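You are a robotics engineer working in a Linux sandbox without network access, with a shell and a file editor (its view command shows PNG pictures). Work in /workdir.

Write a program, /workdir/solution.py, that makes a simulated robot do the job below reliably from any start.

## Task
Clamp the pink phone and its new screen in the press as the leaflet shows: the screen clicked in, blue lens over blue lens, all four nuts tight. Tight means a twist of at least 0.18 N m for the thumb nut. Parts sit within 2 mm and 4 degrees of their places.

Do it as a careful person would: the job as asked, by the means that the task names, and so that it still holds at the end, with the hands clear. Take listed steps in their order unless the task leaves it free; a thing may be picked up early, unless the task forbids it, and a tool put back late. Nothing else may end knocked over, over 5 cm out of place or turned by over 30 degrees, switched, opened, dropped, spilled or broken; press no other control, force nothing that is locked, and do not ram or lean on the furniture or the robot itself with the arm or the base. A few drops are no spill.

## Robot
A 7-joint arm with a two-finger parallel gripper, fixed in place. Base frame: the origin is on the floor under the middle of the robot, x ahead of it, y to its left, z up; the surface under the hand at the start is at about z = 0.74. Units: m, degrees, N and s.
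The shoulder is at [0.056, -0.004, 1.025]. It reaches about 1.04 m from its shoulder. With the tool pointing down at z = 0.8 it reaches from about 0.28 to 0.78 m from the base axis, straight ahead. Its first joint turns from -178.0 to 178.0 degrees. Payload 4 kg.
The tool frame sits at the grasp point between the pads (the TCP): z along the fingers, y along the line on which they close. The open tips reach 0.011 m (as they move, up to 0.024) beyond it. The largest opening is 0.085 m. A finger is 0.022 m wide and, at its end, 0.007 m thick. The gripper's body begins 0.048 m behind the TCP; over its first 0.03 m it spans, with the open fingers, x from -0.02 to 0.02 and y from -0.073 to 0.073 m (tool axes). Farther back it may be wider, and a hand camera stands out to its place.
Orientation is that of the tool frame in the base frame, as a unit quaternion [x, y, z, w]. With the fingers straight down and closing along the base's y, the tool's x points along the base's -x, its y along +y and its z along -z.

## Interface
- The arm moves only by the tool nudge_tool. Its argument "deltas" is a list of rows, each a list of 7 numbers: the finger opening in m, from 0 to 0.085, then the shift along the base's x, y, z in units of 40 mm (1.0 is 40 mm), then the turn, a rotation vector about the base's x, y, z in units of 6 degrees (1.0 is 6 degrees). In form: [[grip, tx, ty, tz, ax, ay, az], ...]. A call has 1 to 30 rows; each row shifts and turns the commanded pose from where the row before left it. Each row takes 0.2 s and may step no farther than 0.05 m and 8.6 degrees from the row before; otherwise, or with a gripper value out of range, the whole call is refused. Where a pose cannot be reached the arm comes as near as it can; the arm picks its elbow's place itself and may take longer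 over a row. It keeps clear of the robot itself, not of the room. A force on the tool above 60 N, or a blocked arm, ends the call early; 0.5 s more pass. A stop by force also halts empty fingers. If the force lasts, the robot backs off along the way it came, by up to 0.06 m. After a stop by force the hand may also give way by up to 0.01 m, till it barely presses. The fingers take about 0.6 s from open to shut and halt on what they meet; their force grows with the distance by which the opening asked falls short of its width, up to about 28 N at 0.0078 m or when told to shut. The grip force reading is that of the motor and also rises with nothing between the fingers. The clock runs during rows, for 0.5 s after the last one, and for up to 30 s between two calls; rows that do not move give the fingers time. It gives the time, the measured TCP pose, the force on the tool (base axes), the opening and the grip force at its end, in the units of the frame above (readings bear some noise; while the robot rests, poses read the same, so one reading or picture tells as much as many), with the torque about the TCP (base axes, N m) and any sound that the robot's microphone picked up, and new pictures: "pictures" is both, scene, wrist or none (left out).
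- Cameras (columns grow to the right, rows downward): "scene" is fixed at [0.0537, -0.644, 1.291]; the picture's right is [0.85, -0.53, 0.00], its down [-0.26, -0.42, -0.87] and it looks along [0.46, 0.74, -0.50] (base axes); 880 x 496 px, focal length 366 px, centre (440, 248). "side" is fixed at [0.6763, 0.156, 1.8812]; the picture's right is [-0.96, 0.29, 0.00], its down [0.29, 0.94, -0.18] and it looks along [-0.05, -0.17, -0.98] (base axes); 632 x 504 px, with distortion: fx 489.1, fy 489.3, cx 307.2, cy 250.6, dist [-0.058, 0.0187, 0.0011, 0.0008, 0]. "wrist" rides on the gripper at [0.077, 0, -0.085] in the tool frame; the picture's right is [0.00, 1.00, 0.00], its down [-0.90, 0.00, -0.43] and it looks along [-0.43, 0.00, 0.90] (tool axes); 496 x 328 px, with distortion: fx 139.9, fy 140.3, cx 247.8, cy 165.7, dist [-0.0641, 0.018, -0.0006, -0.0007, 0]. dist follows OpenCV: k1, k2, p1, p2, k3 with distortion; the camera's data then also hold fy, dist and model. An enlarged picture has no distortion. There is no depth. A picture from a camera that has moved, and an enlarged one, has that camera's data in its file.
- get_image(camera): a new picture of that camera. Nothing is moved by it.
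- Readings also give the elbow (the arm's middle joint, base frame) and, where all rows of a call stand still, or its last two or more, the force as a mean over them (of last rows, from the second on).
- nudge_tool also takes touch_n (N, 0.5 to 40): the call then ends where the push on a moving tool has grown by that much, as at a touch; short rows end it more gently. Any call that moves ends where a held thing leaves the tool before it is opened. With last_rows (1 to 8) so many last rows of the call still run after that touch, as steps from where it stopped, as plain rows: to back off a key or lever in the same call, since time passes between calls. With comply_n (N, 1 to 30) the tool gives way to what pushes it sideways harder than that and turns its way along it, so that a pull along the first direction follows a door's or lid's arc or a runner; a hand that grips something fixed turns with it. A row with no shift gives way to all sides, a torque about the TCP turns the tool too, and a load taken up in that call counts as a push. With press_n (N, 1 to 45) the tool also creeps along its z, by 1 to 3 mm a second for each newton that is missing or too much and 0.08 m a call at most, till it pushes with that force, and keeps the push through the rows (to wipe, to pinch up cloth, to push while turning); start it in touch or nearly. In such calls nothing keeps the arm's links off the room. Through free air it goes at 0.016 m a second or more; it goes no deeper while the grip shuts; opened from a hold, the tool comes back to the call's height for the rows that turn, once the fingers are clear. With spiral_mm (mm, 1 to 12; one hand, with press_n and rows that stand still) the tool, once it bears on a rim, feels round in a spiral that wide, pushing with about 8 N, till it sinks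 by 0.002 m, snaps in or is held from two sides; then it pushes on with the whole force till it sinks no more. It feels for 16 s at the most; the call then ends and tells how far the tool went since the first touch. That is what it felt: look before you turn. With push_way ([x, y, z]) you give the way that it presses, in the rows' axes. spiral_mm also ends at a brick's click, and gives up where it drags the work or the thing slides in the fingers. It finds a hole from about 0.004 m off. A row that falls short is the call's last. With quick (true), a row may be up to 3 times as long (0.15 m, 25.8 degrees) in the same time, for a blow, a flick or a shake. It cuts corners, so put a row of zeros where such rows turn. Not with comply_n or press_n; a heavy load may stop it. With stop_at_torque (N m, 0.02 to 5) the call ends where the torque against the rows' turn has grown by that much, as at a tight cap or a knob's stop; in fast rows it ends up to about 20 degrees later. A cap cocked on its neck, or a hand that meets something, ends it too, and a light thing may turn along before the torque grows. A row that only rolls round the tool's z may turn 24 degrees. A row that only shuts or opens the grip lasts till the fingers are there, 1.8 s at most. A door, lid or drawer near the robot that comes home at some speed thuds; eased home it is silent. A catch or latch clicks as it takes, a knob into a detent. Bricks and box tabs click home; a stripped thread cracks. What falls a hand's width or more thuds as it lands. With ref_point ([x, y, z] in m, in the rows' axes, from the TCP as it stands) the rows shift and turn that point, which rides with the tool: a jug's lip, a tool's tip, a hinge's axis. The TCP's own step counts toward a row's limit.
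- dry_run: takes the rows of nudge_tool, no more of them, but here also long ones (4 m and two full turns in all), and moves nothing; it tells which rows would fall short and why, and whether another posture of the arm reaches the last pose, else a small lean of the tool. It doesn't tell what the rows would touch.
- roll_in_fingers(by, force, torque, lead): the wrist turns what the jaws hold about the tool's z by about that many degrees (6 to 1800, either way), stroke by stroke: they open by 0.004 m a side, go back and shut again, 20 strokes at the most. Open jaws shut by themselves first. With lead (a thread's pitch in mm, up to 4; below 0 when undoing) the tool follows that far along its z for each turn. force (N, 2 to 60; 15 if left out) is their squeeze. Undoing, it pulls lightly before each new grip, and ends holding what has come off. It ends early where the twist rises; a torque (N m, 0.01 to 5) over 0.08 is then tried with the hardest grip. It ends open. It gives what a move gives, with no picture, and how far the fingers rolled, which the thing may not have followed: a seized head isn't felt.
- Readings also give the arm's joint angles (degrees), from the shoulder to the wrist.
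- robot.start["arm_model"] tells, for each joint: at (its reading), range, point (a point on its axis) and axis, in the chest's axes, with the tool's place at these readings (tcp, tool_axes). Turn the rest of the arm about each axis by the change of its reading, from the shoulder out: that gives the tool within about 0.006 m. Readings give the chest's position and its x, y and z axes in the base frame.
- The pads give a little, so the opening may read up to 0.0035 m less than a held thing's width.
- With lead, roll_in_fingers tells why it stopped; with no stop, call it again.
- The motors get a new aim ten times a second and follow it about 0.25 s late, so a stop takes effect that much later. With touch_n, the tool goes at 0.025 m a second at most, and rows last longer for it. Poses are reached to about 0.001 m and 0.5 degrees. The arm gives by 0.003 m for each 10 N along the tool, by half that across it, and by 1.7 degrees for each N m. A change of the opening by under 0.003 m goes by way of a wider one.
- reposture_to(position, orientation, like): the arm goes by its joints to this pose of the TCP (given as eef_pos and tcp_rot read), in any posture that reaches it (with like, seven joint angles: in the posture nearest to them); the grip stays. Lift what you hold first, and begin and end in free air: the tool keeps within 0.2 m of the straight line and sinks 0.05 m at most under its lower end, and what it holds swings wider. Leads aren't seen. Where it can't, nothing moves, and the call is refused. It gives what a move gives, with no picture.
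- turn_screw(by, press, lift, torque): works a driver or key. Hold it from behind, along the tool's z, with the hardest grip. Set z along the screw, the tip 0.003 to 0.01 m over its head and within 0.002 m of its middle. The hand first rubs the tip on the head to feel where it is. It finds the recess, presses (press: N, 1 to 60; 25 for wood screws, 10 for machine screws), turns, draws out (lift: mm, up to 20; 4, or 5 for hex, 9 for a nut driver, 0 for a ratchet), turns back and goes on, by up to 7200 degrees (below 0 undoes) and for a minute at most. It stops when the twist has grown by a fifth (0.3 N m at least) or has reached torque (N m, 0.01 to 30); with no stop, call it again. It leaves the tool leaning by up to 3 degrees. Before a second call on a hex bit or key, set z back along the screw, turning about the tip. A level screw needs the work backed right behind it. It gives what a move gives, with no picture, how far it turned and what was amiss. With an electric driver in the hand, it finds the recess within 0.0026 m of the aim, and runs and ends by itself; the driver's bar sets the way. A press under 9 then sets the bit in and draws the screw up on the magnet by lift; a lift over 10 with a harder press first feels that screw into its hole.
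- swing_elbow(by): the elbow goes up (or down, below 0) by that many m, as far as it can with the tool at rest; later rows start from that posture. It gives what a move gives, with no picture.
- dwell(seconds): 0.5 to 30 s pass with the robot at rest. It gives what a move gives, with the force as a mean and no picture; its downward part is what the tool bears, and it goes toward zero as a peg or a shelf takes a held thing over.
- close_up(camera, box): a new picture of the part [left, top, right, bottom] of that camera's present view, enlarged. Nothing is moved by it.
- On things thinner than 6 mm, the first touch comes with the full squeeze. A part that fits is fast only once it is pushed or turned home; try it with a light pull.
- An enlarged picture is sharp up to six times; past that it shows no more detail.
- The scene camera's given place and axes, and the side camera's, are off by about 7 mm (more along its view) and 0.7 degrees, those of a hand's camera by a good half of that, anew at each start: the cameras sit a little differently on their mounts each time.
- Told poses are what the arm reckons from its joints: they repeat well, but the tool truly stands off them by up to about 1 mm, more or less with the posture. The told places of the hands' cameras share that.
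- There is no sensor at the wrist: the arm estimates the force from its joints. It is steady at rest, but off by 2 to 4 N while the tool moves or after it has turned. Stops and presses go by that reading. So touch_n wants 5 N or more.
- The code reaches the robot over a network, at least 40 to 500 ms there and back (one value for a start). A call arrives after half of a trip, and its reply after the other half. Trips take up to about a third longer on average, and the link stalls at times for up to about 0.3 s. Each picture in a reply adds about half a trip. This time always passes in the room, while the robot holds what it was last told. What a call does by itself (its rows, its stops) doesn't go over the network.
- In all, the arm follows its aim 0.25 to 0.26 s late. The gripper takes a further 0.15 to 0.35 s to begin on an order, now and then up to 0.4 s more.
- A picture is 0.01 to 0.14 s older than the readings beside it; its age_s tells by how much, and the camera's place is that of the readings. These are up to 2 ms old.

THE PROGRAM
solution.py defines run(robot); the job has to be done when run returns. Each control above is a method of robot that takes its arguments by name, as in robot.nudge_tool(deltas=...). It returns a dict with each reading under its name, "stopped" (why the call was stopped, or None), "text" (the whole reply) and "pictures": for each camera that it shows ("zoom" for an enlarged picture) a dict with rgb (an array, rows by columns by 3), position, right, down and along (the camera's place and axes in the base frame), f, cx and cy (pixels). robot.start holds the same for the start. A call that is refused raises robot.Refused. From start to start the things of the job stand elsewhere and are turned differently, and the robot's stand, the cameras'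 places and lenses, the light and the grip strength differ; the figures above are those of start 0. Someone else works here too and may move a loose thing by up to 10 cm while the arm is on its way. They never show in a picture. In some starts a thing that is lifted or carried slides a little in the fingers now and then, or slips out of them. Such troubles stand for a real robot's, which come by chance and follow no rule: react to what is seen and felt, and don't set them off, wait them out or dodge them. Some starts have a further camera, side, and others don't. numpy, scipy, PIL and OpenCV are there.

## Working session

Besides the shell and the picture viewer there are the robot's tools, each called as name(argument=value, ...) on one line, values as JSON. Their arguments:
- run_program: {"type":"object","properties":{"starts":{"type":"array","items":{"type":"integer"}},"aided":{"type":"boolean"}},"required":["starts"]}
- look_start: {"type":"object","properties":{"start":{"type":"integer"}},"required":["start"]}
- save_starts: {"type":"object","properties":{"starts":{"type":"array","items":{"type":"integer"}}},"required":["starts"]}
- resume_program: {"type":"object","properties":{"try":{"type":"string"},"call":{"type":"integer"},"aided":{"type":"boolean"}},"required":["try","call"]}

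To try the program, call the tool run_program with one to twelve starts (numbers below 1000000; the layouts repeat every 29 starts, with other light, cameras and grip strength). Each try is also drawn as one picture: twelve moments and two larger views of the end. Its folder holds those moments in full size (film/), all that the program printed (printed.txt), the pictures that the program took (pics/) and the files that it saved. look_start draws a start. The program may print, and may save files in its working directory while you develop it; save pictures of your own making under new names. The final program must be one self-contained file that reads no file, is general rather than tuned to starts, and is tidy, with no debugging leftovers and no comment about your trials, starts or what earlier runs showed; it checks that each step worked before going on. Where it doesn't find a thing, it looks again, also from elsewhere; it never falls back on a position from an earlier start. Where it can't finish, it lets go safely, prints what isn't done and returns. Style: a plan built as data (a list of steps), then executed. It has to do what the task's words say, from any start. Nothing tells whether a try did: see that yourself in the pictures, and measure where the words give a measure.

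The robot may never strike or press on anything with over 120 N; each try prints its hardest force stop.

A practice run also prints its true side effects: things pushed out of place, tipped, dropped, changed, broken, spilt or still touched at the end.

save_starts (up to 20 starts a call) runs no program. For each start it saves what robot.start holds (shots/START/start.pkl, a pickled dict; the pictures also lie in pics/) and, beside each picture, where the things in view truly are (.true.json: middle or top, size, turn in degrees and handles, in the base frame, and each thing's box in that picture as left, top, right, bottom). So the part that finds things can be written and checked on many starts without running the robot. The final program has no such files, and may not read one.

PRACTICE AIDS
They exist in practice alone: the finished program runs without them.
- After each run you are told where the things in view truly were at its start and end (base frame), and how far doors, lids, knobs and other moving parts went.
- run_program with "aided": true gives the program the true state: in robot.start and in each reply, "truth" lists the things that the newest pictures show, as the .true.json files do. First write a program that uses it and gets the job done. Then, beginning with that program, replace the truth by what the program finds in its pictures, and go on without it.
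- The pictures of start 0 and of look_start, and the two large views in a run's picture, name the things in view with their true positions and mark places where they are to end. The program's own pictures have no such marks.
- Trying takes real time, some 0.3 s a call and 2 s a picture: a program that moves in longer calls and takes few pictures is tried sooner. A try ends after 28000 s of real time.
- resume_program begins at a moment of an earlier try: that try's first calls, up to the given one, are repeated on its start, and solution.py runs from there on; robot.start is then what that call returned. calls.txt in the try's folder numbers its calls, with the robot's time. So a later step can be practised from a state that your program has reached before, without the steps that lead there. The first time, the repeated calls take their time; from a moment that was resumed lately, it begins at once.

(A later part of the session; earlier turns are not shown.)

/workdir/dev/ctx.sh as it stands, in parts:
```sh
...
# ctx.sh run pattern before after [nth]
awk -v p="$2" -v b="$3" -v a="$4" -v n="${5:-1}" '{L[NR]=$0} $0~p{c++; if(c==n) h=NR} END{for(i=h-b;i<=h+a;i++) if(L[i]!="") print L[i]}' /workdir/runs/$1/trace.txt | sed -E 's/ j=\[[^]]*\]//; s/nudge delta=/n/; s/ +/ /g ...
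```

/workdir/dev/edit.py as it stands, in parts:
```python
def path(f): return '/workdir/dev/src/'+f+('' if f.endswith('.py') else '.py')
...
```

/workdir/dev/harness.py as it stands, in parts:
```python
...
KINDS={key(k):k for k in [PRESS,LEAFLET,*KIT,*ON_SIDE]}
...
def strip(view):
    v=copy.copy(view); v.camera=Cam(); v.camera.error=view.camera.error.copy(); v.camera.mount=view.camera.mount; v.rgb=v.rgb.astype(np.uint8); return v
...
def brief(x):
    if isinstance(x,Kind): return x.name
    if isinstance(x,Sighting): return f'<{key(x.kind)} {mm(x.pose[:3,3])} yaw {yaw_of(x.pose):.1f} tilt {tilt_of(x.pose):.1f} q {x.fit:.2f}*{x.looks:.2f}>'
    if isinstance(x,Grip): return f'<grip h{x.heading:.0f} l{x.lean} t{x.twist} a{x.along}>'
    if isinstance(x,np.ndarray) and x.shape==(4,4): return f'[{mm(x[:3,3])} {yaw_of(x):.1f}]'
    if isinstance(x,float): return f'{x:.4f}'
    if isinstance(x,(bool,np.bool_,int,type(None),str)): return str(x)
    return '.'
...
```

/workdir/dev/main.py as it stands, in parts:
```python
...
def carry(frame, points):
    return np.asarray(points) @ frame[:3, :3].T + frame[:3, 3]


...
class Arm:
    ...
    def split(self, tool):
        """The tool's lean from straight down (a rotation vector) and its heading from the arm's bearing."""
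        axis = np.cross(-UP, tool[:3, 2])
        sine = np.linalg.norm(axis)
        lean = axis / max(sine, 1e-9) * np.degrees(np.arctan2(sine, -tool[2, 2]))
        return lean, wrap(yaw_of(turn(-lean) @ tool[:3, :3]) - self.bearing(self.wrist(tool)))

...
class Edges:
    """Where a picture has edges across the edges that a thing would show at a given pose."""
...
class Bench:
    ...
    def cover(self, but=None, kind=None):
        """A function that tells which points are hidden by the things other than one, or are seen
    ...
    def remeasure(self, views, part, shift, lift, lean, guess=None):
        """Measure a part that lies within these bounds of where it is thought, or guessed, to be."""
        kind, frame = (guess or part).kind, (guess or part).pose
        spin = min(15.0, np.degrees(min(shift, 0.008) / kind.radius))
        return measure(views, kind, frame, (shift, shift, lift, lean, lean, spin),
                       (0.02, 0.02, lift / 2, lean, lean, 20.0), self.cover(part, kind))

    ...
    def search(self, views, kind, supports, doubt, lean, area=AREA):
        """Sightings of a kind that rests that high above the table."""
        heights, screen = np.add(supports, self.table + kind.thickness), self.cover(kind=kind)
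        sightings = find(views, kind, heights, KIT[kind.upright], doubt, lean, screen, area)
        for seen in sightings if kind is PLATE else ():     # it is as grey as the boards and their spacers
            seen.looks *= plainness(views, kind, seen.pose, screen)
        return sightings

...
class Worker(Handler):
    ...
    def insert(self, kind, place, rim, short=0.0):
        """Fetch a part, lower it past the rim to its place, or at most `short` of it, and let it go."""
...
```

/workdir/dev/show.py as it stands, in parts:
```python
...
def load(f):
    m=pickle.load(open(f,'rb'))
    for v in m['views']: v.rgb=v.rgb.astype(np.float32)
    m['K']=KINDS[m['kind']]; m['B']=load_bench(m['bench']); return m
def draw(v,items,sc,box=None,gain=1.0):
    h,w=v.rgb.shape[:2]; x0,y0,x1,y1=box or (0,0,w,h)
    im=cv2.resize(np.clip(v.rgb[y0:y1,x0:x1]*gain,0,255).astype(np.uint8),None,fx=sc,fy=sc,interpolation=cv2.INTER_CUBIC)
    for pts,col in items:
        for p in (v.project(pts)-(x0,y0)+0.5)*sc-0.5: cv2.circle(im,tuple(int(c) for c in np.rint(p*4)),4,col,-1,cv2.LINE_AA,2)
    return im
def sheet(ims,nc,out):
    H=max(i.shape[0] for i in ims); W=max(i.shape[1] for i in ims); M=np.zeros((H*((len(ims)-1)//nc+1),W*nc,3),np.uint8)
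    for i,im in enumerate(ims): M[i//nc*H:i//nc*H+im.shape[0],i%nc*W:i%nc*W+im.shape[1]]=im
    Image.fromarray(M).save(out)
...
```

```bash
cd /workdir; f(){ grep -n "DROP\|^!!\|> pick\|stock\|     <$2.* q \|study\|^== \|feel_top\|seen_at" runs/027_start$1/trace.txt | sed -n "/== $3/,\$p" | cut -c1-180; }; echo 89; f 89 "pressure plate" 7; echo 91; f 91 "thumb nut" 12 | grep -v "\[75[23]"; echo 92;  f 92 "thumb nut" 10
```

```text
89
952:== 7 lay on the plate
953: > pick <pressure plate [636.  -96.  757.4] yaw 85.0 tilt 0.5 q 0.80*1.00> <grip h180 l0.0 t0.0 a0.0>
968:   DROP pressure plate [0.6381, 0.0892, 0.8558]
970:!! lay on the plate: the arm stopped short (stopped in row 1: the held thing left the tool)
1014:   stock7 cpu 8 missing []
1021:     <pressure plate [666.2  27.6 749.8] yaw 0.3 tilt 0.0 q 1.00*1.00> true-seen=[-0.2 -0.6 -1.8] tilt 0
1022:!! lay on the plate: the pressure plate cannot be reached
1066:   stock8 cpu 23 missing []
1073:     <pressure plate [666.3  26.6 748.4] yaw 0.5 tilt 0.0 q 1.00*1.00> true-seen=[-0.3  0.4 -0.4] tilt 0
1074:!! lay on the plate: the pressure plate cannot be reached
1118:   stock9 cpu 21 missing []
1125:     <pressure plate [666.5  27.2 751. ] yaw 179.8 tilt 3.1 q 0.99*1.00> true-seen=[-0.4 -0.3 -3. ] tilt 0
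1126:!! lay on the plate: the pressure plate cannot be reached
1170:   stock10 cpu 24 missing []
1177:     <pressure plate [667.3 432.5 748.5] yaw 89.8 tilt 0.0 q 0.84*1.00> true-seen=[  -1.3 -405.5   -0.5] tilt 0
1178: > pick <pressure plate [667.3 432.5 748.5] yaw 89.8 tilt 0.0 q 0.84*1.00> <grip h0 l12 t0 a0.0>
1197:   m067 study 4 views cpu 11 <pressure plate [668.4 434.8 746.5] yaw 89.5 tilt 0.9 q 0.68*1.00> true-seen=[  -2.4 -407.7    1.5] tilt 0
1202:!! lay on the plate: the pressure plate is not in the fingers
1247:   stock11 cpu 24 missing []
1254:     <pressure plate [470.7 434.8 748.6] yaw 89.0 tilt 0.0 q 0.86*1.00> true-seen=[ 195.3 -407.8   -0.6] tilt 0
1255: > pick <pressure plate [470.7 434.8 748.6] yaw 89.0 tilt 0.0 q 0.86*1.00> <grip h0 l0.0 t0.0 a0.0>
1274:   m069 study 4 views cpu 13 <pressure plate [460.8 417.6 750. ] yaw 89.3 tilt 9.9 q 0.67*1.00> true-seen=[ 204.5 -390.6   -2.1] tilt 0
1276: > pick <pressure plate [460.8 417.6 750. ] yaw 89.3 tilt 9.9 q 0.86*1.00> <grip h0 l0.0 t0.0 a0.0>
1295:   m071 study 4 views cpu 13 <pressure plate [464.4 429.8 758.9] yaw 89.4 tilt 0.7 q 0.62*1.00> true-seen=[ 201.5 -402.8  -10.9] tilt 0
1297: > pick <pressure plate [464.4 429.8 758.9] yaw 89.4 tilt 0.7 q 0.86*1.00> <grip h0 l0.0 t0.0 a0.0>
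1316:   m073 study 4 views cpu 12 <pressure plate [466.3 432.7 761.4] yaw 89.3 tilt 1.9 q 0.58*1.00> true-seen=[ 199.6 -405.6  -13.4] tilt 0
1321:!! lay on the plate: the pressure plate is not in the fingers
1365:   stock12 cpu 23 missing []
1372:     <pressure plate [529.1 -98.2 746.9] yaw 85.0 tilt 0.0 q 0.80*1.00> true-seen=[136.9 125.2   1.1] tilt 0
91
927:== 12 set nut 3
928: > pick <thumb nut [539.8 302.6 756.5] yaw 10.2 tilt 55.6 q 0.61*1.00> <grip h60 l18 t0 a0.0>
947:   m095 study 4 views cpu 27 <thumb nut [539.  303.1 753.4] yaw 17.6 tilt 59.9 q 0.45*1.00> true-seen=[0.7 6.  2.1] tilt 90
949: > pick <thumb nut [539.  303.1 753.4] yaw 17.6 tilt 59.9 q 0.61*1.00> <grip h60 l21 t0 a0.0>
968:   m097 study 4 views cpu 24 <thumb nut [539.6 303.7 753.5] yaw 21.5 tilt 20.6 q 0.47*1.00> true-seen=[-1.1  1.3  5.1] tilt 90
970: > pick <thumb nut [539.6 303.7 753.5] yaw 21.5 tilt 20.6 q 0.61*1.00> <grip h0 l0.0 t0.0 a0.0>
989:   m099 study 4 views cpu 25 <thumb nut#3 [541.8 303.5 763.5] yaw -5.6 tilt 6.7 q 0.61*1.00> true-seen=[-0.5 -0.3 -0.5] tilt 90
991: > pick <thumb nut#3 [541.8 303.5 763.5] yaw -5.6 tilt 6.7 q 0.61*1.00> <grip h0 l0 t0 a0.0>
1010:   m101 study 4 views cpu 24 <thumb nut#3 [537.5 303.1 752. ] yaw -5.1 tilt 0.0 q 0.44*1.00> true-seen=[ 2.5 -0.1 11. ] tilt 90
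1011:!! set nut 3: the thumb nut is not where it was seen
1055:   stock4 cpu 172 missing []
1057:     <thumb nut [535.8 303.3 765.4] yaw 12.9 tilt 57.2 q 0.60*0.83> true-seen=[ 2.8  5.4 -9.6] tilt 90
1058: > pick <thumb nut [535.8 303.3 765.4] yaw 12.9 tilt 57.2 q 0.60*0.83> <grip h300 l-9 t0 a0.0>
1075:   m103 study 3 views cpu 9 <thumb nut [542.1 304.  756. ] yaw 12.9 tilt 61.7 q 0.37*1.00> true-seen=[-4.   4.8 -0.7] tilt 90
1076:!! set nut 3: the thumb nut is not where it was seen
1120:   stock5 cpu 131 missing []
1122:     <thumb nut#3 [542.2 303.2 757.7] yaw -5.1 tilt 6.4 q 0.75*1.00> true-seen=[-1.3 -1.   5.2] tilt 90
1123: > pick <thumb nut#3 [542.2 303.2 757.7] yaw -5.1 tilt 6.4 q 0.75*1.00> <grip h0 l0 t0 a0.0>
1142:   m105 study 4 views cpu 24 <thumb nut#3 [543.7 303.2 760.4] yaw -5.9 tilt 15.1 q 0.53*0.92> true-seen=[-2.2  2.2  2.2] tilt 90
1143:!! set nut 3: the thumb nut is not where it was seen
1187:   stock6 cpu 149 missing []
1189:     <thumb nut [540.  301.6 752.9] yaw 108.9 tilt 64.4 q 0.69*1.00> true-seen=[0.4 7.7 2.1] tilt 90
1190: > pick <thumb nut [540.  301.6 752.9] yaw 108.9 tilt 64.4 q 0.69*1.00> <grip h0 l30 t0 a0.0>
1209:   m107 study 4 views cpu 24 <thumb nut [538.3 307.2 757.6] yaw 121.5 tilt 34.4 q 0.47*0.94> true-seen=[-0.  -0.6  0.2] tilt 90
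1210:!! set nut 3: the thumb nut is not where it was seen
1254:   stock7 cpu 159 missing []
1256:     <thumb nut [540.  303.6 755. ] yaw 78.5 tilt 51.2 q 0.52*0.99> true-seen=[0.3 4.9 1.4] tilt 90
1257: > pick <thumb nut [540.  303.6 755. ] yaw 78.5 tilt 51.2 q 0.52*0.99> <grip h0 l15 t0 a0.0>
1276:   m109 study 4 views cpu 22 <thumb nut [539.5 303.8 754.3] yaw 76.6 tilt 48.8 q 0.49*1.00> true-seen=[0.2 4.5 2.3] tilt 90
1278: > pick <thumb nut [539.5 303.8 754.3] yaw 76.6 tilt 48.8 q 0.52*0.99> <grip h210 l-3 t0 a0.0>
1291:   m111 study 2 views cpu 7 <thumb nut [542.6 303.3 763.4] yaw 73.5 tilt 42.9 q 0.54*1.00> true-seen=[-3.  -5.  -6.2] tilt 90
1293: > pick <thumb nut [542.6 303.3 763.4] yaw 73.5 tilt 42.9 q 0.52*0.99> <grip h30 l-15 t0 a0.0>
1313:   m113 study 4 views cpu 22 <thumb nut [540.5 301.3 750. ] yaw 55.2 tilt 44.6 q 0.38*0.95> true-seen=[-1.7 -3.1  7. ] tilt 90
1314:!! set nut 3: the thumb nut is not where it was seen
1358:   stock8 cpu 163 missing []
1360:     <thumb nut#3 [539.4 303.3 763.7] yaw -4.5 tilt 1.9 q 0.71*1.00> true-seen=[ 0.4 -0.6 -0.7] tilt 90
1361: > pick <thumb nut#3 [539.4 303.3 763.7] yaw -4.5 tilt 1.9 q 0.71*1.00> <grip h0 l0 t0 a0.0>
1380:   m115 study 4 views cpu 23 <thumb nut#3 [543.  303.3 758.7] yaw -5.4 tilt 6.7 q 0.42*1.00> true-seen=[-1.8  0.3  4.2] tilt 90
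1381:!! set nut 3: the thumb nut is not where it was seen
1425:   stock9 cpu 134 missing ['thumb nut']
1464:   stock10 cpu 158 missing ['thumb nut']
92
844:== 10 set nut 1
845: > pick <thumb nut [435.   26.3 754.4] yaw 13.0 tilt 0.2 q 0.92*1.00> <grip h0 l0.0 t0.0 a0.0>
888: > seen_at <thumb nut [687.1  83.9 814. ] yaw 0.1 tilt 0.3 q 0.00*1.00> [[687.2  84.7 813.6] -89.9]
891: < seen_at True
892:== 11 set nut 2
893: > pick <thumb nut [411.7 139.3 754.5] yaw 12.8 tilt 0.1 q 1.00*1.00> <grip h0 l0.0 t0.0 a0.0>
931: > seen_at <thumb nut [594.  156.6 815.2] yaw 30.3 tilt 0.4 q 0.00*1.00> [[593.1 156.6 813.6] -89.9]
934: < seen_at True
935:== 12 set nut 3
936: > pick <thumb nut [456.6 129.4 754.8] yaw 0.9 tilt 0.1 q 0.97*1.00> <grip h30 l0.0 t0.0 a0.0>
951:   DROP thumb nut [0.5928, 0.0856, 0.852]
953:!! set nut 3: the arm stopped short (stopped in row 1: the held thing left the tool)
997:   stock4 cpu 6 missing []
998:     <thumb nut [746.6 182.7 754.2] yaw 16.4 tilt 0.3 q 0.98*1.00> true-seen=[-0.6 -0.7 -0.2] tilt 0
999:     <thumb nut [547.   97.1 751.3] yaw 4.1 tilt 0.0 q 0.95*1.00> true-seen=[-0.  -1.1  2.7] tilt 180
1000: > pick <thumb nut [547.   97.1 751.3] yaw 4.1 tilt 0.0 q 0.95*1.00> <grip h0 l0.0 t0.0 a0.0>
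1019:   m106 study 4 views cpu 25 <thumb nut [547.   97.1 750.2] yaw 7.5 tilt 1.8 q 0.86*1.00> true-seen=[-0.3 -1.1  3.7] tilt 180
1068: > seen_at <thumb nut [594.5  83.6 803.5] yaw 0.1 tilt 1.3 q 0.00*1.00> [[593.2  84.6 813.6] -89.9]
1071: < seen_at True
1072:== 13 set nut 4
1073: > pick <thumb nut [746.6 182.7 754.2] yaw 16.4 tilt 0.3 q 0.98*1.00> <grip h60 l0.0 t0.0 a0.0>
1111: > seen_at <thumb nut [687.3 155.9 814.4] yaw -59.9 tilt 0.2 q 0.00*1.00> [[687.1 156.7 813.6] -89.9]
1114: < seen_at True
```

```bash
cd /workdir/dev; cat > /tmp/g.py <<'E'
import sys
sys.path.insert(0,'/workdir/dev')
from show import *
ims=[]
for f,sc in (('027_start91/m099',1.0),('027_start92/m106',1.0),('027_start68/m003',1.0)):
    m=load('/workdir/runs/'+f+'.pkl'); K=m['K']
    for v in m['views'][:4]:
        im=draw(v,[(carry(m['pose'],K.points[K.role!='foot'][::4]),(0,255,0))] if '68' in f else [],sc,None,min(2.5,max(1,100/v.rgb.mean())))
        ims.append(im if '68' in f else cv2.resize(im[60:-60,90:-90],(496,328),interpolation=cv2.INTER_CUBIC))
sheet(ims,4,'/tmp/a.png')
E
python3 /tmp/g.py; python3 t_drop.py 027 025 026| grep -i " nut\| bar\| stop" | cut -c1-200
```

```text
start29  stop 1  [ 523.5 -449.8  764.1] yaw -74.4 tilt 0.0 q 0.99*1.00> e[-1.2 -0.1 -0.1] tilt 0 | 
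start29  stop 2  [ 521.5 -447.2  763.8] yaw -83.1 tilt 0.0 q 1.00*1.00> e[-1.4  0.4  0.2] tilt 0 | 
start29 b nut 7  [594.7   6.7 811.1] yaw 5.0 tilt 3.5 q 0.82*1.00> e[-1.3 -0.5  1.9] tilt 0 | 
start29 b nut 8  [593.7 -65.4 812.9] yaw 21.9 tilt 0.7 q 0.96*1.00> e[-0.6 -0.7  0.1] tilt 0 | 
start29 b nut 9  [792.2  82.5 755.1] yaw 24.1 tilt 0.0 q 0.77*1.00> e[-6.2  0.5  5.9] tilt 133 | the spot for X is not as
start30  stop 2  | no end stop is to be see
start30 plate 10  [625.3 -68.7 842.7] yaw 90.2 tilt 0.5 q 0.65*1.00> e[  3.7   3.7 -83.7] tilt 0 | X is not in the fingers;the arm stopped short (s;X is not in the fingers
start30 NATURAL !! lay on the plate: the arm stopped sho
start30 s bar 14  [745.7 -65.1 761.1] yaw 91.7 tilt 0.0 q 0.85*1.00> e[ 0.3  1.1 -0.1] tilt 0 | 
start30 s bar 15  [744.7 -67.  761. ] yaw 90.8 tilt 0.0 q 0.77*1.00> e[0.3 1.  0. ] tilt 0 | 
start30 b nut 16  [348.9 102.9 754.6] yaw 20.8 tilt 0.0 q 1.00*1.00> e[ 1.1  1.1 -0.6] tilt 0 | 
start30 b nut 17  [548.4 159.4 755. ] yaw 24.4 tilt 0.0 q 1.00*1.00> e[ 0.6  0.6 -1. ] tilt 0 | 
start30 b nut 18  [513.1 249.5 756. ] yaw 15.0 tilt 0.1 q 1.00*1.00> e[-0.1  0.5 -2. ] tilt 0 | X is not where it was se;X does not sit in its pl
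start30 b nut 21  [686.9 205.7 813.2] yaw 23.8 tilt 1.3 q 1.00*1.00> e[ 0.1  0.4 -0.2] tilt 0 | 
start31  stop 1  [604.2 312.3 764.3] yaw -21.6 tilt 0.0 q 0.96*1.00> e[-0.8  0.2  2.7] tilt 171 | 
start31  stop 2  [596.5 305.6 763.8] yaw -23.4 tilt 0.0 q 0.98*1.00> e[0.7 1.  2.2] tilt 173 | the spot for X is not as
start31 s bar 6  [640.  134.8 794.3] yaw 0.3 tilt 1.4 q 0.96*0.99> e[-0.  -0.9 -0.3] tilt 0 | 
start31 b nut 7  [506.7 130.4 754.4] yaw 17.0 tilt 0.0 q 1.00*1.00> e[-0.7 -0.4 -0.4] tilt 0 | 
start31 b nut 8  [546.6 158.4 754.5] yaw -1.2 tilt 0.0 q 0.99*1.00> e[ 0.4 -0.4 -0.5] tilt 0 | 
start31 b nut 9  [687.4 206.9 812.5] yaw 17.9 tilt 0.3 q 0.99*1.00> e[-0.4 -0.9  0.5] tilt 0 | 
start32  stop 1  [ 643.5 -100.8  786.2] yaw -7.3 tilt 13.3 q 0.99*1.00> e[ 0.  -0.5  1. ] tilt 15 | 
start32  stop 2  [607.3 337.9 764.1] yaw -128.5 tilt 0.0 q 1.00*1.00> e[ 0.2  0.5 -0.1] tilt 0 | 
start32  stop 3  [632.6 109.3 765.9] yaw 179.5 tilt 0.0 q 0.77*1.00> e[-1.5 -5.3  5.1] tilt 33 | 
start33  stop 1  [651.7  97.9 764.6] yaw 179.7 tilt 0.0 q 0.99*1.00> e[-0.7 -0.9  1.4] tilt 173 | 
start33  stop 2  [650.5  93.7 763.6] yaw -177.5 tilt 0.0 q 0.99*1.00> e[0.2 0.3 0.4] tilt 180 | 
start33 NATURAL !! set the first end stop: the arm stopp
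start33  stop 4  [461.2 484.2 763.6] yaw -46.6 tilt 0.0 q 0.49*1.00> e[3.7 0.  9.4] tilt 31 | X is not in the fingers;X is not where it was se;no end stop is to be see;X is not in the fingers;X is not
start34  stop 1  [831.4 439.3 780.9] yaw -129.3 tilt 3.2 q 0.63*1.00> e[ 26.5   2.7 -17. ] tilt 0 | X cannot be reached;X is not where it was se;X is not where it was se;X cannot be reached;X cannot b
start35  stop 1  [694.3 535.8 796.8] yaw 45.5 tilt 4.6 q 0.93*1.00> e[ 34.3  17.  -32.9] tilt 0 | X is not where it was se;X has slid too far in th
start35  stop 4  [517.  138.9 763.8] yaw 30.2 tilt 0.1 q 0.98*1.00> e[-0.5 -1.   0.2] tilt 0 | X has slid too far in th;X does not lie in the fi
start36  stop 1  [ 774.9 -195.7  764.3] yaw -92.0 tilt 0.0 q 0.93*1.00> e[ 0.1 -2.1 -0.3] tilt 0 | 
start36  stop 2  [ 660.9 -230.8  764.4] yaw -99.4 tilt 0.0 q 0.99*1.00> e[ 0.2 -1.1 -0.4] tilt 0 | 
start36  stop 3  [659.2 496.3 764.5] yaw 116.3 tilt 0.0 q 0.65*1.00> e[-3.9 -5.2  7.5] tilt 13 | 
start36  stop 4  [499.6 414.7 764.6] yaw 133.2 tilt 0.0 q 0.74*1.00> e[ 2.5 -5.9 16.4] tilt 0 | X cannot be reached;X cannot be reached;X cannot be reached;X cannot be reached
start37  stop 1  [440.7 264.2 763.2] yaw 42.8 tilt 0.0 q 1.00*1.00> e[ 1.1 -0.4  0.8] tilt 0 | 
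start37  stop 2  [641.5 312.6 763.5] yaw 15.0 tilt 0.0 q 0.98*1.00> e[ 1.3 -0.4  4.5] tilt 180 | 
start38  stop 1  [747.6 396.5 764.4] yaw -92.8 tilt 0.0 q 1.00*1.00> e[-0.6  1.8 -0.4] tilt 0 | the spot for X is not as;no end stop is to be see
start38  stop 4  [504.2 465.5 764.2] yaw -140.6 tilt 0.0 q 1.00*1.00> e[-0.6  0.9 -0.2] tilt 0 | 
start38 s bar 11  [ 680.4 -195.7  761.5] yaw 97.4 tilt 0.0 q 0.69*1.00> e[-0.4  1.7 -0.5] tilt 0 | 
start38 b nut 12  [439.7 130.7 754.6] yaw 1.6 tilt 0.0 q 1.00*1.00> e[-0.7  0.3 -0.6] tilt 0 | 
start38 b nut 13  [439.8 131.4 754.9] yaw 1.2 tilt 0.0 q 1.00*1.00> e[ 0.2  0.6 -0.9] tilt 0 | 
start38 b nut 14  [592.8 105.7 814.2] yaw 26.4 tilt 0.3 q 0.97*1.00> e[ 0.2  0.3 -1.2] tilt 0 | 
start38 b nut 15  [527.8 190.6 754.6] yaw -1.5 tilt 0.0 q 1.00*1.00> e[-0.8  0.4 -0.6] tilt 0 | 
start38 b nut 16  [593.1  33.5 813.8] yaw 0.5 tilt 6.7 q 0.79*1.00> e[-0.  -0.3 -0.9] tilt 0 | 
start38 b nut 17  [729.4 200.8 753.6] yaw 19.6 tilt 0.0 q 1.00*1.00> e[-1.4  1.2  0.4] tilt 0 | 
start38 b nut 18  [686.8 105.4 814.1] yaw 19.5 tilt 6.2 q 0.99*1.00> e[-0.5  0.7 -1.2] tilt 0 | 
start39 s bar 4  [640.6 200.3 801.4] yaw 0.2 tilt 2.3 q 0.61*1.00> e[ 0.4 -4.5 -3.5] tilt 90 | X is not in the fingers;X is not where it was se;X is not in the fingers;X is not where it was se;X is no
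start40  stop 1  [580.6 281.2 775. ] yaw -85.3 tilt 0.0 q 0.80*1.00> e[5.4 1.2 0. ] tilt 23 | 
start40 s bar 6  [639.1 155.5 793.5] yaw 0.8 tilt 5.9 q 0.93*1.00> e[-0.1  0.   0.5] tilt 0 | 
start40 b nut 8  [535.7 163.  753.6] yaw -0.1 tilt 0.0 q 0.96*1.00> e[0.3 0.  0.4] tilt 180 | 
start40 b nut 9  [686.6 156.3 812. ] yaw 1.8 tilt 2.8 q 0.99*1.00> e[ 0.7 -0.4  1. ] tilt 0 | 
start42  stop 1  [856.6 448.8 764.7] yaw 99.1 tilt 0.0 q 0.96*1.00> e[ 0.3  0.3 -0.7] tilt 0 | 
start42 s bar 4  [715.  -12.6 773.1] yaw 5.3 tilt 24.1 q 0.93*1.00> e[ 0.  -0.4 -0.5] tilt 24 | 
start43  stop 1 #1 [ 619.5 -147.7  777. ] yaw 124.6 tilt 4.9 q 0.95*1.00> e[ 0.3  1.3 -0. ] tilt 87 | the spot for X is not as;the arm stopped short (o;the arm stopped short (o;the arm stopped short (
start58  stop 1  [651.2 330.  764. ] yaw 146.5 tilt 0.0 q 0.97*1.00> e[-0.3  1.8  0. ] tilt 0 | 
start58 NATURAL !! lay on the plate: the arm stopped sho
start59  stop 1  [ 678.6 -205.6  763.6] yaw -99.0 tilt 0.0 q 0.98*1.00> e[-0.5 -1.3  0.4] tilt 0 | 
start59 s bar 4  [636.7 163.2 794. ] yaw -0.8 tilt 0.2 q 0.90*1.00> e[ 0.3 -1.2 -0. ] tilt 180 | 
start59 s bar 5  [709.1  91.4 774.2] yaw 157.2 tilt 26.3 q 0.95*1.00> e[-0.  -1.1  0.3] tilt 26 | 
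start60  stop 1  [549.2  42.3 771.7] yaw 10.6 tilt 11.9 q 0.99*1.00> e[-0.7 -0.8 -0.7] tilt 12 | 
start60  stop 2  [521.3 275.8 764.6] yaw -150.5 tilt 0.0 q 1.00*1.00> e[ 0.3 -0.7 -0.6] tilt 0 | 
start60 s bar 10  | X is not where it was se;X is not where it was se;X cannot be reached;X cannot be reached;X cannot be reached
start61  stop 1  [618.5 279.4 765.2] yaw -155.7 tilt 0.0 q 0.85*1.00> e[ 0.6 -0.   2.8] tilt 7 | 
start61 s bar 3  [638.3 -66.4 793.3] yaw -0.5 tilt 1.1 q 0.90*1.00> e[1.7 0.3 0.7] tilt 0 | 
start61 s bar 4  [ 520.6 -445.4  749. ] yaw 87.3 tilt 0.0 q 0.91*1.00> e[ 1.4 -0.6  1. ] tilt 0 | 
start62 NATURAL !! set the first end stop: the arm stopp
start62 NATURAL !! lay in the bed: the arm stopped short
start62 NATURAL !! lay on the plate: the arm stopped sho
start62 s bar 6  [694.1  -8.6 761. ] yaw 92.5 tilt 0.0 q 0.89*1.00> e[ 1.   0.6 -0. ] tilt 0 | 
start62 s bar 7  [639.4 256.  794.1] yaw -0.2 tilt 0.4 q 0.90*1.00> e[-0.3  0.  -0.1] tilt 0 | 
start63  stop 1  [476.3 499.9 764.1] yaw -127.3 tilt 0.0 q 0.97*1.00> e[-0.9 -0.7 -0.1] tilt 0 | 
start63 s bar 5  [640.4 156.3 794.6] yaw 0.4 tilt 0.0 q 0.95*1.00> e[-0.4 -0.3 -0.6] tilt 0 | 
start64  stop 1  [590.7 -22.8 777.9] yaw -8.1 tilt 0.0 q 0.94*1.00> e[ 1.3 -0.1  0.1] tilt 0 | 
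start64  stop 2  [724.8 550.1 763.6] yaw 46.7 tilt 0.0 q 0.99*1.00> e[ 1.3 -0.9  0.4] tilt 0 | 
start64 s bar 4  [639.7  34.6 794.1] yaw 0.7 tilt 2.2 q 0.92*1.00> e[ 1.3 -0.4 -0.1] tilt 0 | 
start65  stop 1  [718.3 570.9 764.2] yaw 98.0 tilt 0.0 q 0.98*1.00> e[-0.3  0.1 -0.2] tilt 0 | 
start65 s bar 4  [640.  205.2 794.4] yaw 0.3 tilt 12.7 q 0.81*1.00> e[-0.  -0.3 -0.5] tilt 0 | 
start66  stop 1 #1 [542.6 272.1 776.2] yaw 86.6 tilt 4.1 q 0.97*1.00> e[ 0.6 -0.3 -0.2] tilt 91 | X cannot be taken uprigh;X is not where it was se;X cannot be taken uprigh;X cannot be taken uprigh;X 
start67 NATURAL !! set the first bar: the arm stopped sh
start67 s bar 3  [661.9 -60.5 750.5] yaw 172.7 tilt 0.0 q 0.88*0.98> e[ 0.1  0.5 -0.5] tilt 0 | X cannot be reached;X cannot be reached;X cannot be reached;X is not where it was se;X is not where it w
start68  stop 1 #1 [646.4  74.7 787.7] yaw -172.5 tilt 0.1 q 0.95*1.00> e[-0.4  0.3  0.3] tilt 90 | X is not where it was se;X is not where it was se;X cannot be reached;X cannot be reached;X cannot b
start69 NATURAL !! lay on the plate: the arm stopped sho
start70  stop 1  [643.8  18.6 779. ] yaw -6.6 tilt 0.0 q 0.99*1.00> e[ 0.4  0.4 -1. ] tilt 0 | 
start70 s bar 5  [632.4   6.8 794.9] yaw 10.4 tilt 1.5 q 0.87*1.00> e[-0.5 -0.6 -0.9] tilt 0 | 
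start70 b nut 6  [686.9  34.  814.9] yaw -0.2 tilt 0.6 q 0.97*1.00> e[-0.  -0.  -1.9] tilt 0 | 
start70 b nut 7  [593.2 106.  814.7] yaw -13.6 tilt 0.1 q 0.96*1.00> e[-0.2  0.  -1.7] tilt 0 | 
start71  stop 2  [529.3 438.3 766.3] yaw 74.7 tilt 0.0 q 0.94*1.00> e[ 0.4 -0.2 -0.3] tilt 3 | 
start71 NATURAL !! lay in the bed: the arm stopped short
start71 s bar 5 #2 [693.1 -93.1 763. ] yaw 132.9 tilt 0.6 q 0.99*1.00> e[ 1.  -1.  -1.2] tilt 90 | 
start71 b nut 7  [371.2  39.1 755.6] yaw 14.3 tilt 0.0 q 1.00*1.00> e[-0.2 -0.1 -1.6] tilt 0 | 
start72  stop 2  [439.8 513.8 763.5] yaw -3.4 tilt 0.0 q 0.99*1.00> e[0.7 1.2 0.5] tilt 0 | 
start72 b nut 5  [507.8 151.8 755. ] yaw 6.0 tilt 0.0 q 1.00*1.00> e[ 1.2  1.2 -1. ] tilt 0 | 
start72 b nut 6  [536.4 538.3 753.5] yaw 24.4 tilt 0.0 q 1.00*1.00> e[0.6 1.7 0.5] tilt 0 | 
start87  stop 1  [ 582.1 -431.   764.3] yaw -92.2 tilt 0.0 q 1.00*1.00> e[-0.1  0.3 -0.3] tilt 0 | 
start87 b nut 3  [ 647.1 -175.2  753.5] yaw 19.2 tilt 0.0 q 1.00*1.00> e[-0.1  0.2  0.5] tilt 0 | 
start88 s bar 3  [640.2 206.  795. ] yaw -0.5 tilt 0.1 q 0.88*1.00> e[-0.2  0.1 -1. ] tilt 0 | 
start88 b nut 4  [624.9 128.7 809.1] yaw 0.1 tilt 0.2 q 0.92*1.00> e[ 0.1  0.3 -1.1] tilt 0 | 
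start88 b nut 5  [593.5 134.2 813.9] yaw -2.3 tilt 3.9 q 0.89*1.00> e[-0.7  0.2 -0.9] tilt 0 | 
start89 NATURAL !! set the first end stop: the arm stopp
start89  stop 4  [635.1 114.  785.6] yaw -26.4 tilt 11.6 q 0.97*1.00> e[-0.4  0.8 -0.8] tilt 11 | 
start89  stop 5  [640.5 241.5 778.4] yaw -162.3 tilt 0.0 q 0.97*1.00> e[ 0.4  0.2 -0.4] tilt 0 | 
start89 NATURAL !! lay in the phone: the arm stopped sho
start90  stop 1  [ 634.5 -106.3  776.9] yaw -53.9 tilt 0.0 q 0.95*1.00> e[-0.2  1.2  1.1] tilt 0 | X is not in the fingers
start90  stop 3  [639.8  47.9 776.7] yaw -179.7 tilt 0.0 q 0.94*1.00> e[0.2 1.1 1.3] tilt 0 | 
start90 s bar 5  [640.2   5.8 793.2] yaw -0.4 tilt 0.1 q 0.90*1.00> e[-0.2  0.2  0.8] tilt 0 | 
start91 NATURAL !! lay on the plate: the arm stopped sho
start91 s bar 2  [639.7 185.1 794.3] yaw 0.0 tilt 0.7 q 0.94*1.00> e[ 0.3 -0.1 -0.3] tilt 0 | 
start91 b nut 3  [539.8 302.6 756.5] yaw 10.2 tilt 55.6 q 0.61*1.00> e[ 0.9  6.1 -0.5] tilt 90 | 
start92  stop 1  [583.9 487.3 764.8] yaw -168.2 tilt 0.0 q 0.96*1.00> e[-0.3 -0.4 -0.8] tilt 0 | 
start92 s bar 2  [635.4 121.2 794.2] yaw 4.6 tilt 0.1 q 0.87*1.00> e[-0.4 -0.2 -0.2] tilt 180 | 
start92 s bar 3  [ 697.4 -102.5  761.4] yaw 103.6 tilt 0.0 q 0.86*1.00> e[-0.4 -0.5 -0.4] tilt 0 | 
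start92 b nut 4  [547.   97.1 751.3] yaw 4.1 tilt 0.0 q 0.95*1.00> e[-0.  -1.1  2.7] tilt 180 | 
```

View /tmp/a.png

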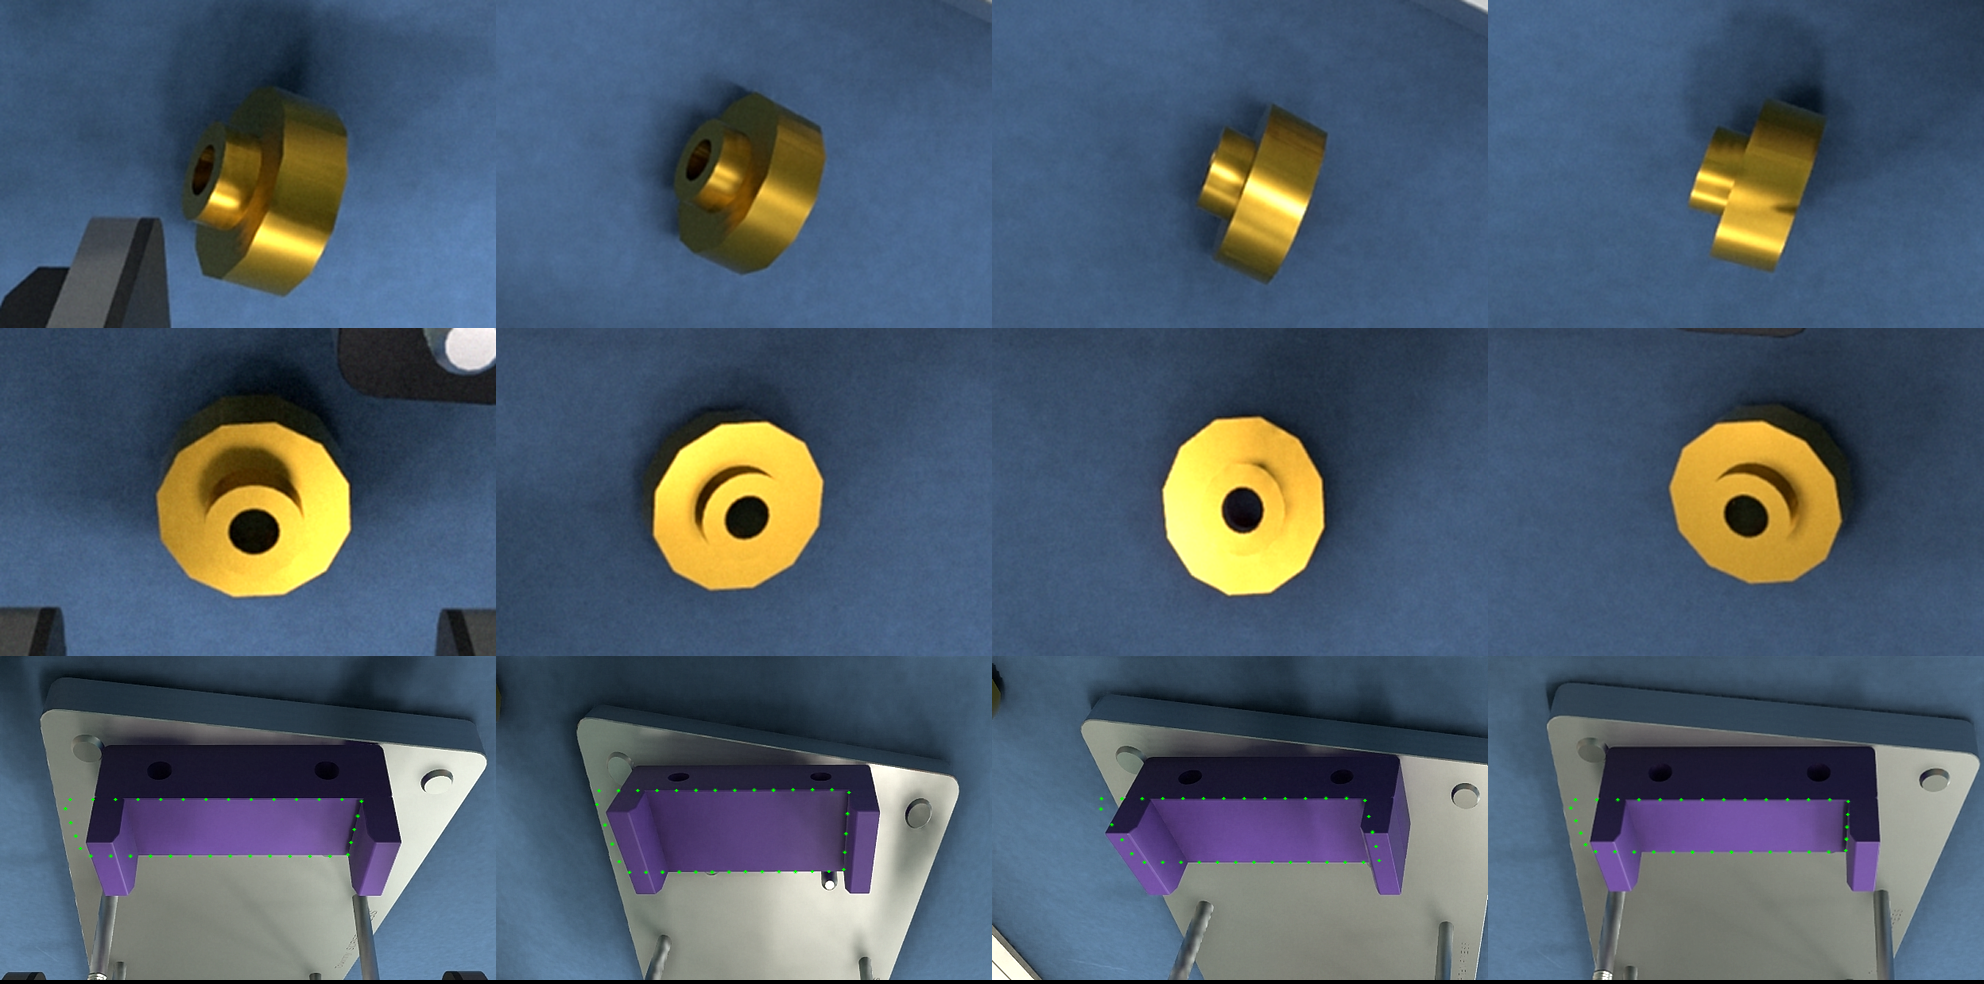

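```bash
cd /workdir; python3 - <<'E'
import glob,re,collections
C=collections.Counter(); P=collections.Counter(); S=collections.Counter()
for f in sorted(glob.glob('runs/*/trace.txt')):
    L=open(f).read().split('\n'); cur=None; last=-99; nat=[]
    for i,l in enumerate(L):
        m=re.match(r' > pick <([a-z ]+)',l)
        if m: cur=m[1].strip(); 
        if l.startswith(' < pick True'): P[cur]+=1
        if 'DROP' in l: last=i
        if 'left the tool' in l and not l.startswith('!!') and i-last>8: C[cur]+=1; nat.append(cur); last=i
    if nat: print(f.split('/')[1],nat)
print(C);print(P)
q=collections.defaultdict(list)
import numpy as np
for f in sorted(glob.glob('runs/02[567]*/trace.txt')):
    L=open(f).read().split('\n')
    for i,l in enumerate(L):
        m=re.search(r'remeasure (.*) fit=(\S+) all=\S+ looks=(\S+)',l)
        if m and 'locate' in L[i-2] and l.endswith('tilt 0'): q[m[1]].append(float(m[2])*float(m[3]))
for k,v in q.items(): print(k,len(v),np.round(np.percentile(v,[2,5,10,25,50]),2))
E
sed -n 631,675p runs/027_start69/trace.txt | sed -E 's/ j=\[[^]]*\]//; s/nudge delta=/n/; s/ +/ /g; s/pressure plate/plate/g' | cut -c1-170
```

```text
014_start0 [None]
018_start0 [None]
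021_start0 ['silicone bed', 'thumb nut']
022_start13 ['end stop']
022_start8 ['screen']
025_start30 ['screen', 'pressure plate', 'pressure plate']
025_start33 ['end stop']
025_start40 ['phone']
026_start43 ['end stop']
026_start58 ['pressure plate']
026_start62 ['end stop', 'silicone bed', 'silicone bed', 'pressure plate']
026_start64 ['screen']
027_start67 ['cross bar']
027_start69 ['pressure plate', 'pressure plate']
027_start71 ['silicone bed']
027_start89 ['end stop', 'end stop', 'phone']
027_start91 ['pressure plate']
Counter({'pressure plate': 7, 'end stop': 6, 'silicone bed': 4, 'screen': 3, None: 2, 'phone': 2, 'thumb nut': 1, 'cross bar': 1})
Counter({'end stop': 243, 'thumb nut': 175, 'cross bar': 101, 'screen': 82, 'pressure plate': 76, 'silicone bed': 56, 'phone': 54, 'pressing pad': 52})
end stop 143 [0.   0.42 0.87 0.94 0.98]
silicone bed 37 [0.46 0.7  0.98 1.   1.  ]
phone 32 [0.83 0.84 0.84 0.87 0.9 ]
screen 58 [0.63 0.94 0.98 1.   1.  ]
pressing pad 32 [0.82 1.   1.   1.   1.  ]
pressure plate 75 [0.   0.   0.17 0.53 0.9 ]
cross bar 71 [0.16 0.21 0.57 0.84 0.92]
thumb nut 107 [0.69 0.99 1.   1.   1.  ]
 m063 study 4 views cpu 9 <plate [636.2 120.8 784.7] yaw 88.8 tilt 3.2 q 0.86*1.00> true-seen=[-0. -0.8 0.3] tilt 2
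432 n3 t=800.4 p=[0.6357,0.1217,0.8247] F=[0.8,0.6,0.5] w=0.0732 
433 n8 touch=10 t=802.9 p=[0.6363,0.1213,0.7971] F=[2.1,1.5,0.1] w=0.0732 
434 n1 touch=10 t=804.0 p=[0.6364,0.1213,0.7976] F=[0.0,0.6,0.9] w=0.0732 
435 n3 t=806.1 p=[0.6364,0.1216,0.797] F=[-1.4,0.6,0.1] w=0.0591 
436 n4 t=807.9 p=[0.6361,0.1216,0.8274] F=[-2.5,-1.1,-2.1] w=0.0591 
 < pick True
437 n2 t=809.2 p=[0.6364,0.1215,0.8558] F=[-0.5,0.5,-2.1] w=0.0591 
438 n3 t=810.7 p=[0.6389,0.1215,0.8555] F=[-1.7,0.4,-1.2] w=0.0591 
439 n2 t=812.0 p=[0.6394,0.1221,0.8183] F=[-2.4,-0.9,-0.5] w=0.0591 
440 n1 t=813.1 p=[0.6394,0.1221,0.8184] F=[-1.8,-0.8,-0.4] w=0.0591 
 > line_up [[ 0. 0. 30.] 180.0] 0.0220
441 n1 t=814.2 p=[0.6394,0.1221,0.8184] F=[-1.5,-0.7,-0.3] w=0.0591 
442 close_up [104, 54, 395, 246]
 m064 look_in_hand plate fit=0.00 all=0.89 looks=1.00 d=[-1.7 0.3 -0.1] r=[ 0. -0. 0.2] true-seen=[-0.6 0.1 1. ] tilt 1
 m065 look_in_hand plate fit=0.00 all=0.93 looks=1.00 d=[-1.8 0.4 -1.2] r=[ 0. -1.3 0.1] true-seen=[-0.5 0.1 2.1] tilt 1
 m066 look_in_hand press fit=1.00 all=1.00 looks=1.00 d=[-0.1 -0. -0. ] r=[-0. -0. 0.] 
 < line_up [[639.7 123.7 796.5] 89.9]
 > line_up [[ 0. 0. 30.] 180.0] 0.0070
443 n2 t=816.3 p=[0.6384,0.1242,0.803] F=[-2.2,-0.2,-0.5] w=0.0591 
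444 close_up [103, 52, 399, 248]
 m067 look_in_hand plate fit=0.00 all=0.97 looks=1.00 d=[ 0.4 0.2 -0. ] r=[-0. -0.1 -0.2] true-seen=[0.2 1.2 1.3] tilt 1
 m068 look_in_hand plate fit=0.00 all=0.97 looks=1.00 d=[ 0.4 0.2 -0.4] r=[ 0. -0.8 -0.2] true-seen=[0.2 1.2 1.6] tilt 1
 m069 look_in_hand press fit=1.00 all=1.00 looks=1.00 d=[ 0.1 -0. 0. ] r=[0. 0. 0.] 
 < line_up [[639.9 123.5 796.9] 90.0]
445 n1 touch=10 t=818.2 p=[0.6397,0.1242,0.8007] F=[-0.1,-2.0,-1.4] w=0.0591 
446 n1 t=819.3 p=[0.6403,0.1232,0.8005] F=[0.4,0.7,-1.3] w=0.0591 
447 n1 t=820.4 p=[0.6402,0.1234,0.8004] F=[1.2,0.2,-1.8] w=0.0591 
448 n8 touch=6 t=822.9 p=[0.6398,0.1236,0.797] F=[-0.6,-1.0,1.1] w=0.0591 row 8: TOUCH 
449 n5 touch=6 t=825.0 p=[0.6398,0.1237,0.797] F=[-0.3,0.5,0.9] w=0.0591 row 5: TOUCH 
 > let_go
450 n3 t=827.1 p=[0.6396,0.1237,0.7968] F=[-0.1,0.3,0.7] w=0.0707 
451 n4 t=828.9 p=[0.6394,0.1232,0.8317] F=[-0.9,0.8,-3.8] w=0.0707 
 > seen_at <plate [640. 120.8 784.4] yaw 90.0 tilt 0.4 q 0.00*1.00> [[640.3 120.7 784.3] -90.0]
452 close_up [157, 104, 342, 227]
 m070 remeasure plate fit=0.89 all=0.90 looks=1.00 d=[1. 0.1 0.2] r=[-0.1 -0.9 0.1] true-seen=[0.1 0.1 0.4] tilt 1
 < seen_at True
 > feel_top [[640.3 120.7 784.3] -90.0] 0.0120
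453 n3 t=832.1 p=[0.6394,0.124,0.8315] F=[-0.4,-1.0,-2.1] w=0.0 
454 n2 touch=10 t=833.5 p=[0.6401,0.1212,0.8243] F=[0.1,1.8,0.2] w=0.0 
455 n30 touch=6 t=838.3 p=[0.6405,0.1216,0.8091] F=[0.0,0.4,1.0] w=0.0 row 19: TOUCH 
456 n17 touch=6 t=840.3 p=[0.6406,0.1216,0.8091] F=[-1.8,-0.5,1.5] w=0.0 row 5: TOUCH 
457 n4 t=842.1 p=[0.6402,0.1211,0.839] F=[0.4,-0.1,-1.6] w=0.0 
 < feel_top 0.0010
!! lay on the plate: the plate does not sit in its place
```

```bash
cd /workdir/dev; cat > /tmp/g.py <<'E'
import sys
sys.path.insert(0,'/workdir/dev')
from show import *
m=load('/workdir/runs/027_start68/m003.pkl'); b=m['B']; K=KINDS[m['was']]
part=next(p for p in b.loose if p.kind is K)
for a in ((0.015,0.008,8.0),(0.003,0.002,1.0)):
    s=b.remeasure(m['views'],part,*a); print(brief(s),s.outline)
ims=[]
for v in m['views']:
    s=b.remeasure([v],part,0.002,0.001,1.0); print(brief(s),s.outline)
    e=Edges(v,K,part.pose,np.zeros(6),b.cover(part,K))
    ims.append(draw(v,[(carry(part.pose,e.points[e.telling]),(0,255,0)),(carry(part.pose,e.points[~e.telling]),(255,0,0))],1.3))
sheet(ims,2,'/tmp/a.png')
E
python3 /tmp/g.py
```

```text
<end stop#1 [646.6  74.4 787.8] yaw -172.3 tilt 0.4 q 0.94*0.47> 0.94858886791107
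<end stop#1 [646.5  74.4 787.8] yaw -172.3 tilt 0.3 q 0.94*0.47> 0.9483924106321704
<end stop#1 [646.4  74.3 787.6] yaw -172.5 tilt 0.7 q 0.97*0.16> 0.9758931399956492
<end stop#1 [646.6  74.3 787.7] yaw -172.5 tilt 0.4 q 0.96*0.91> 0.9770114942528736
<end stop#1 [646.5  74.7 787.6] yaw -172.6 tilt 0.5 q 0.94*0.66> 0.9525364163444205
<end stop#1 [646.5  75.  787.5] yaw -171.8 tilt 0.8 q 0.95*0.14> 0.9647881530551499
```

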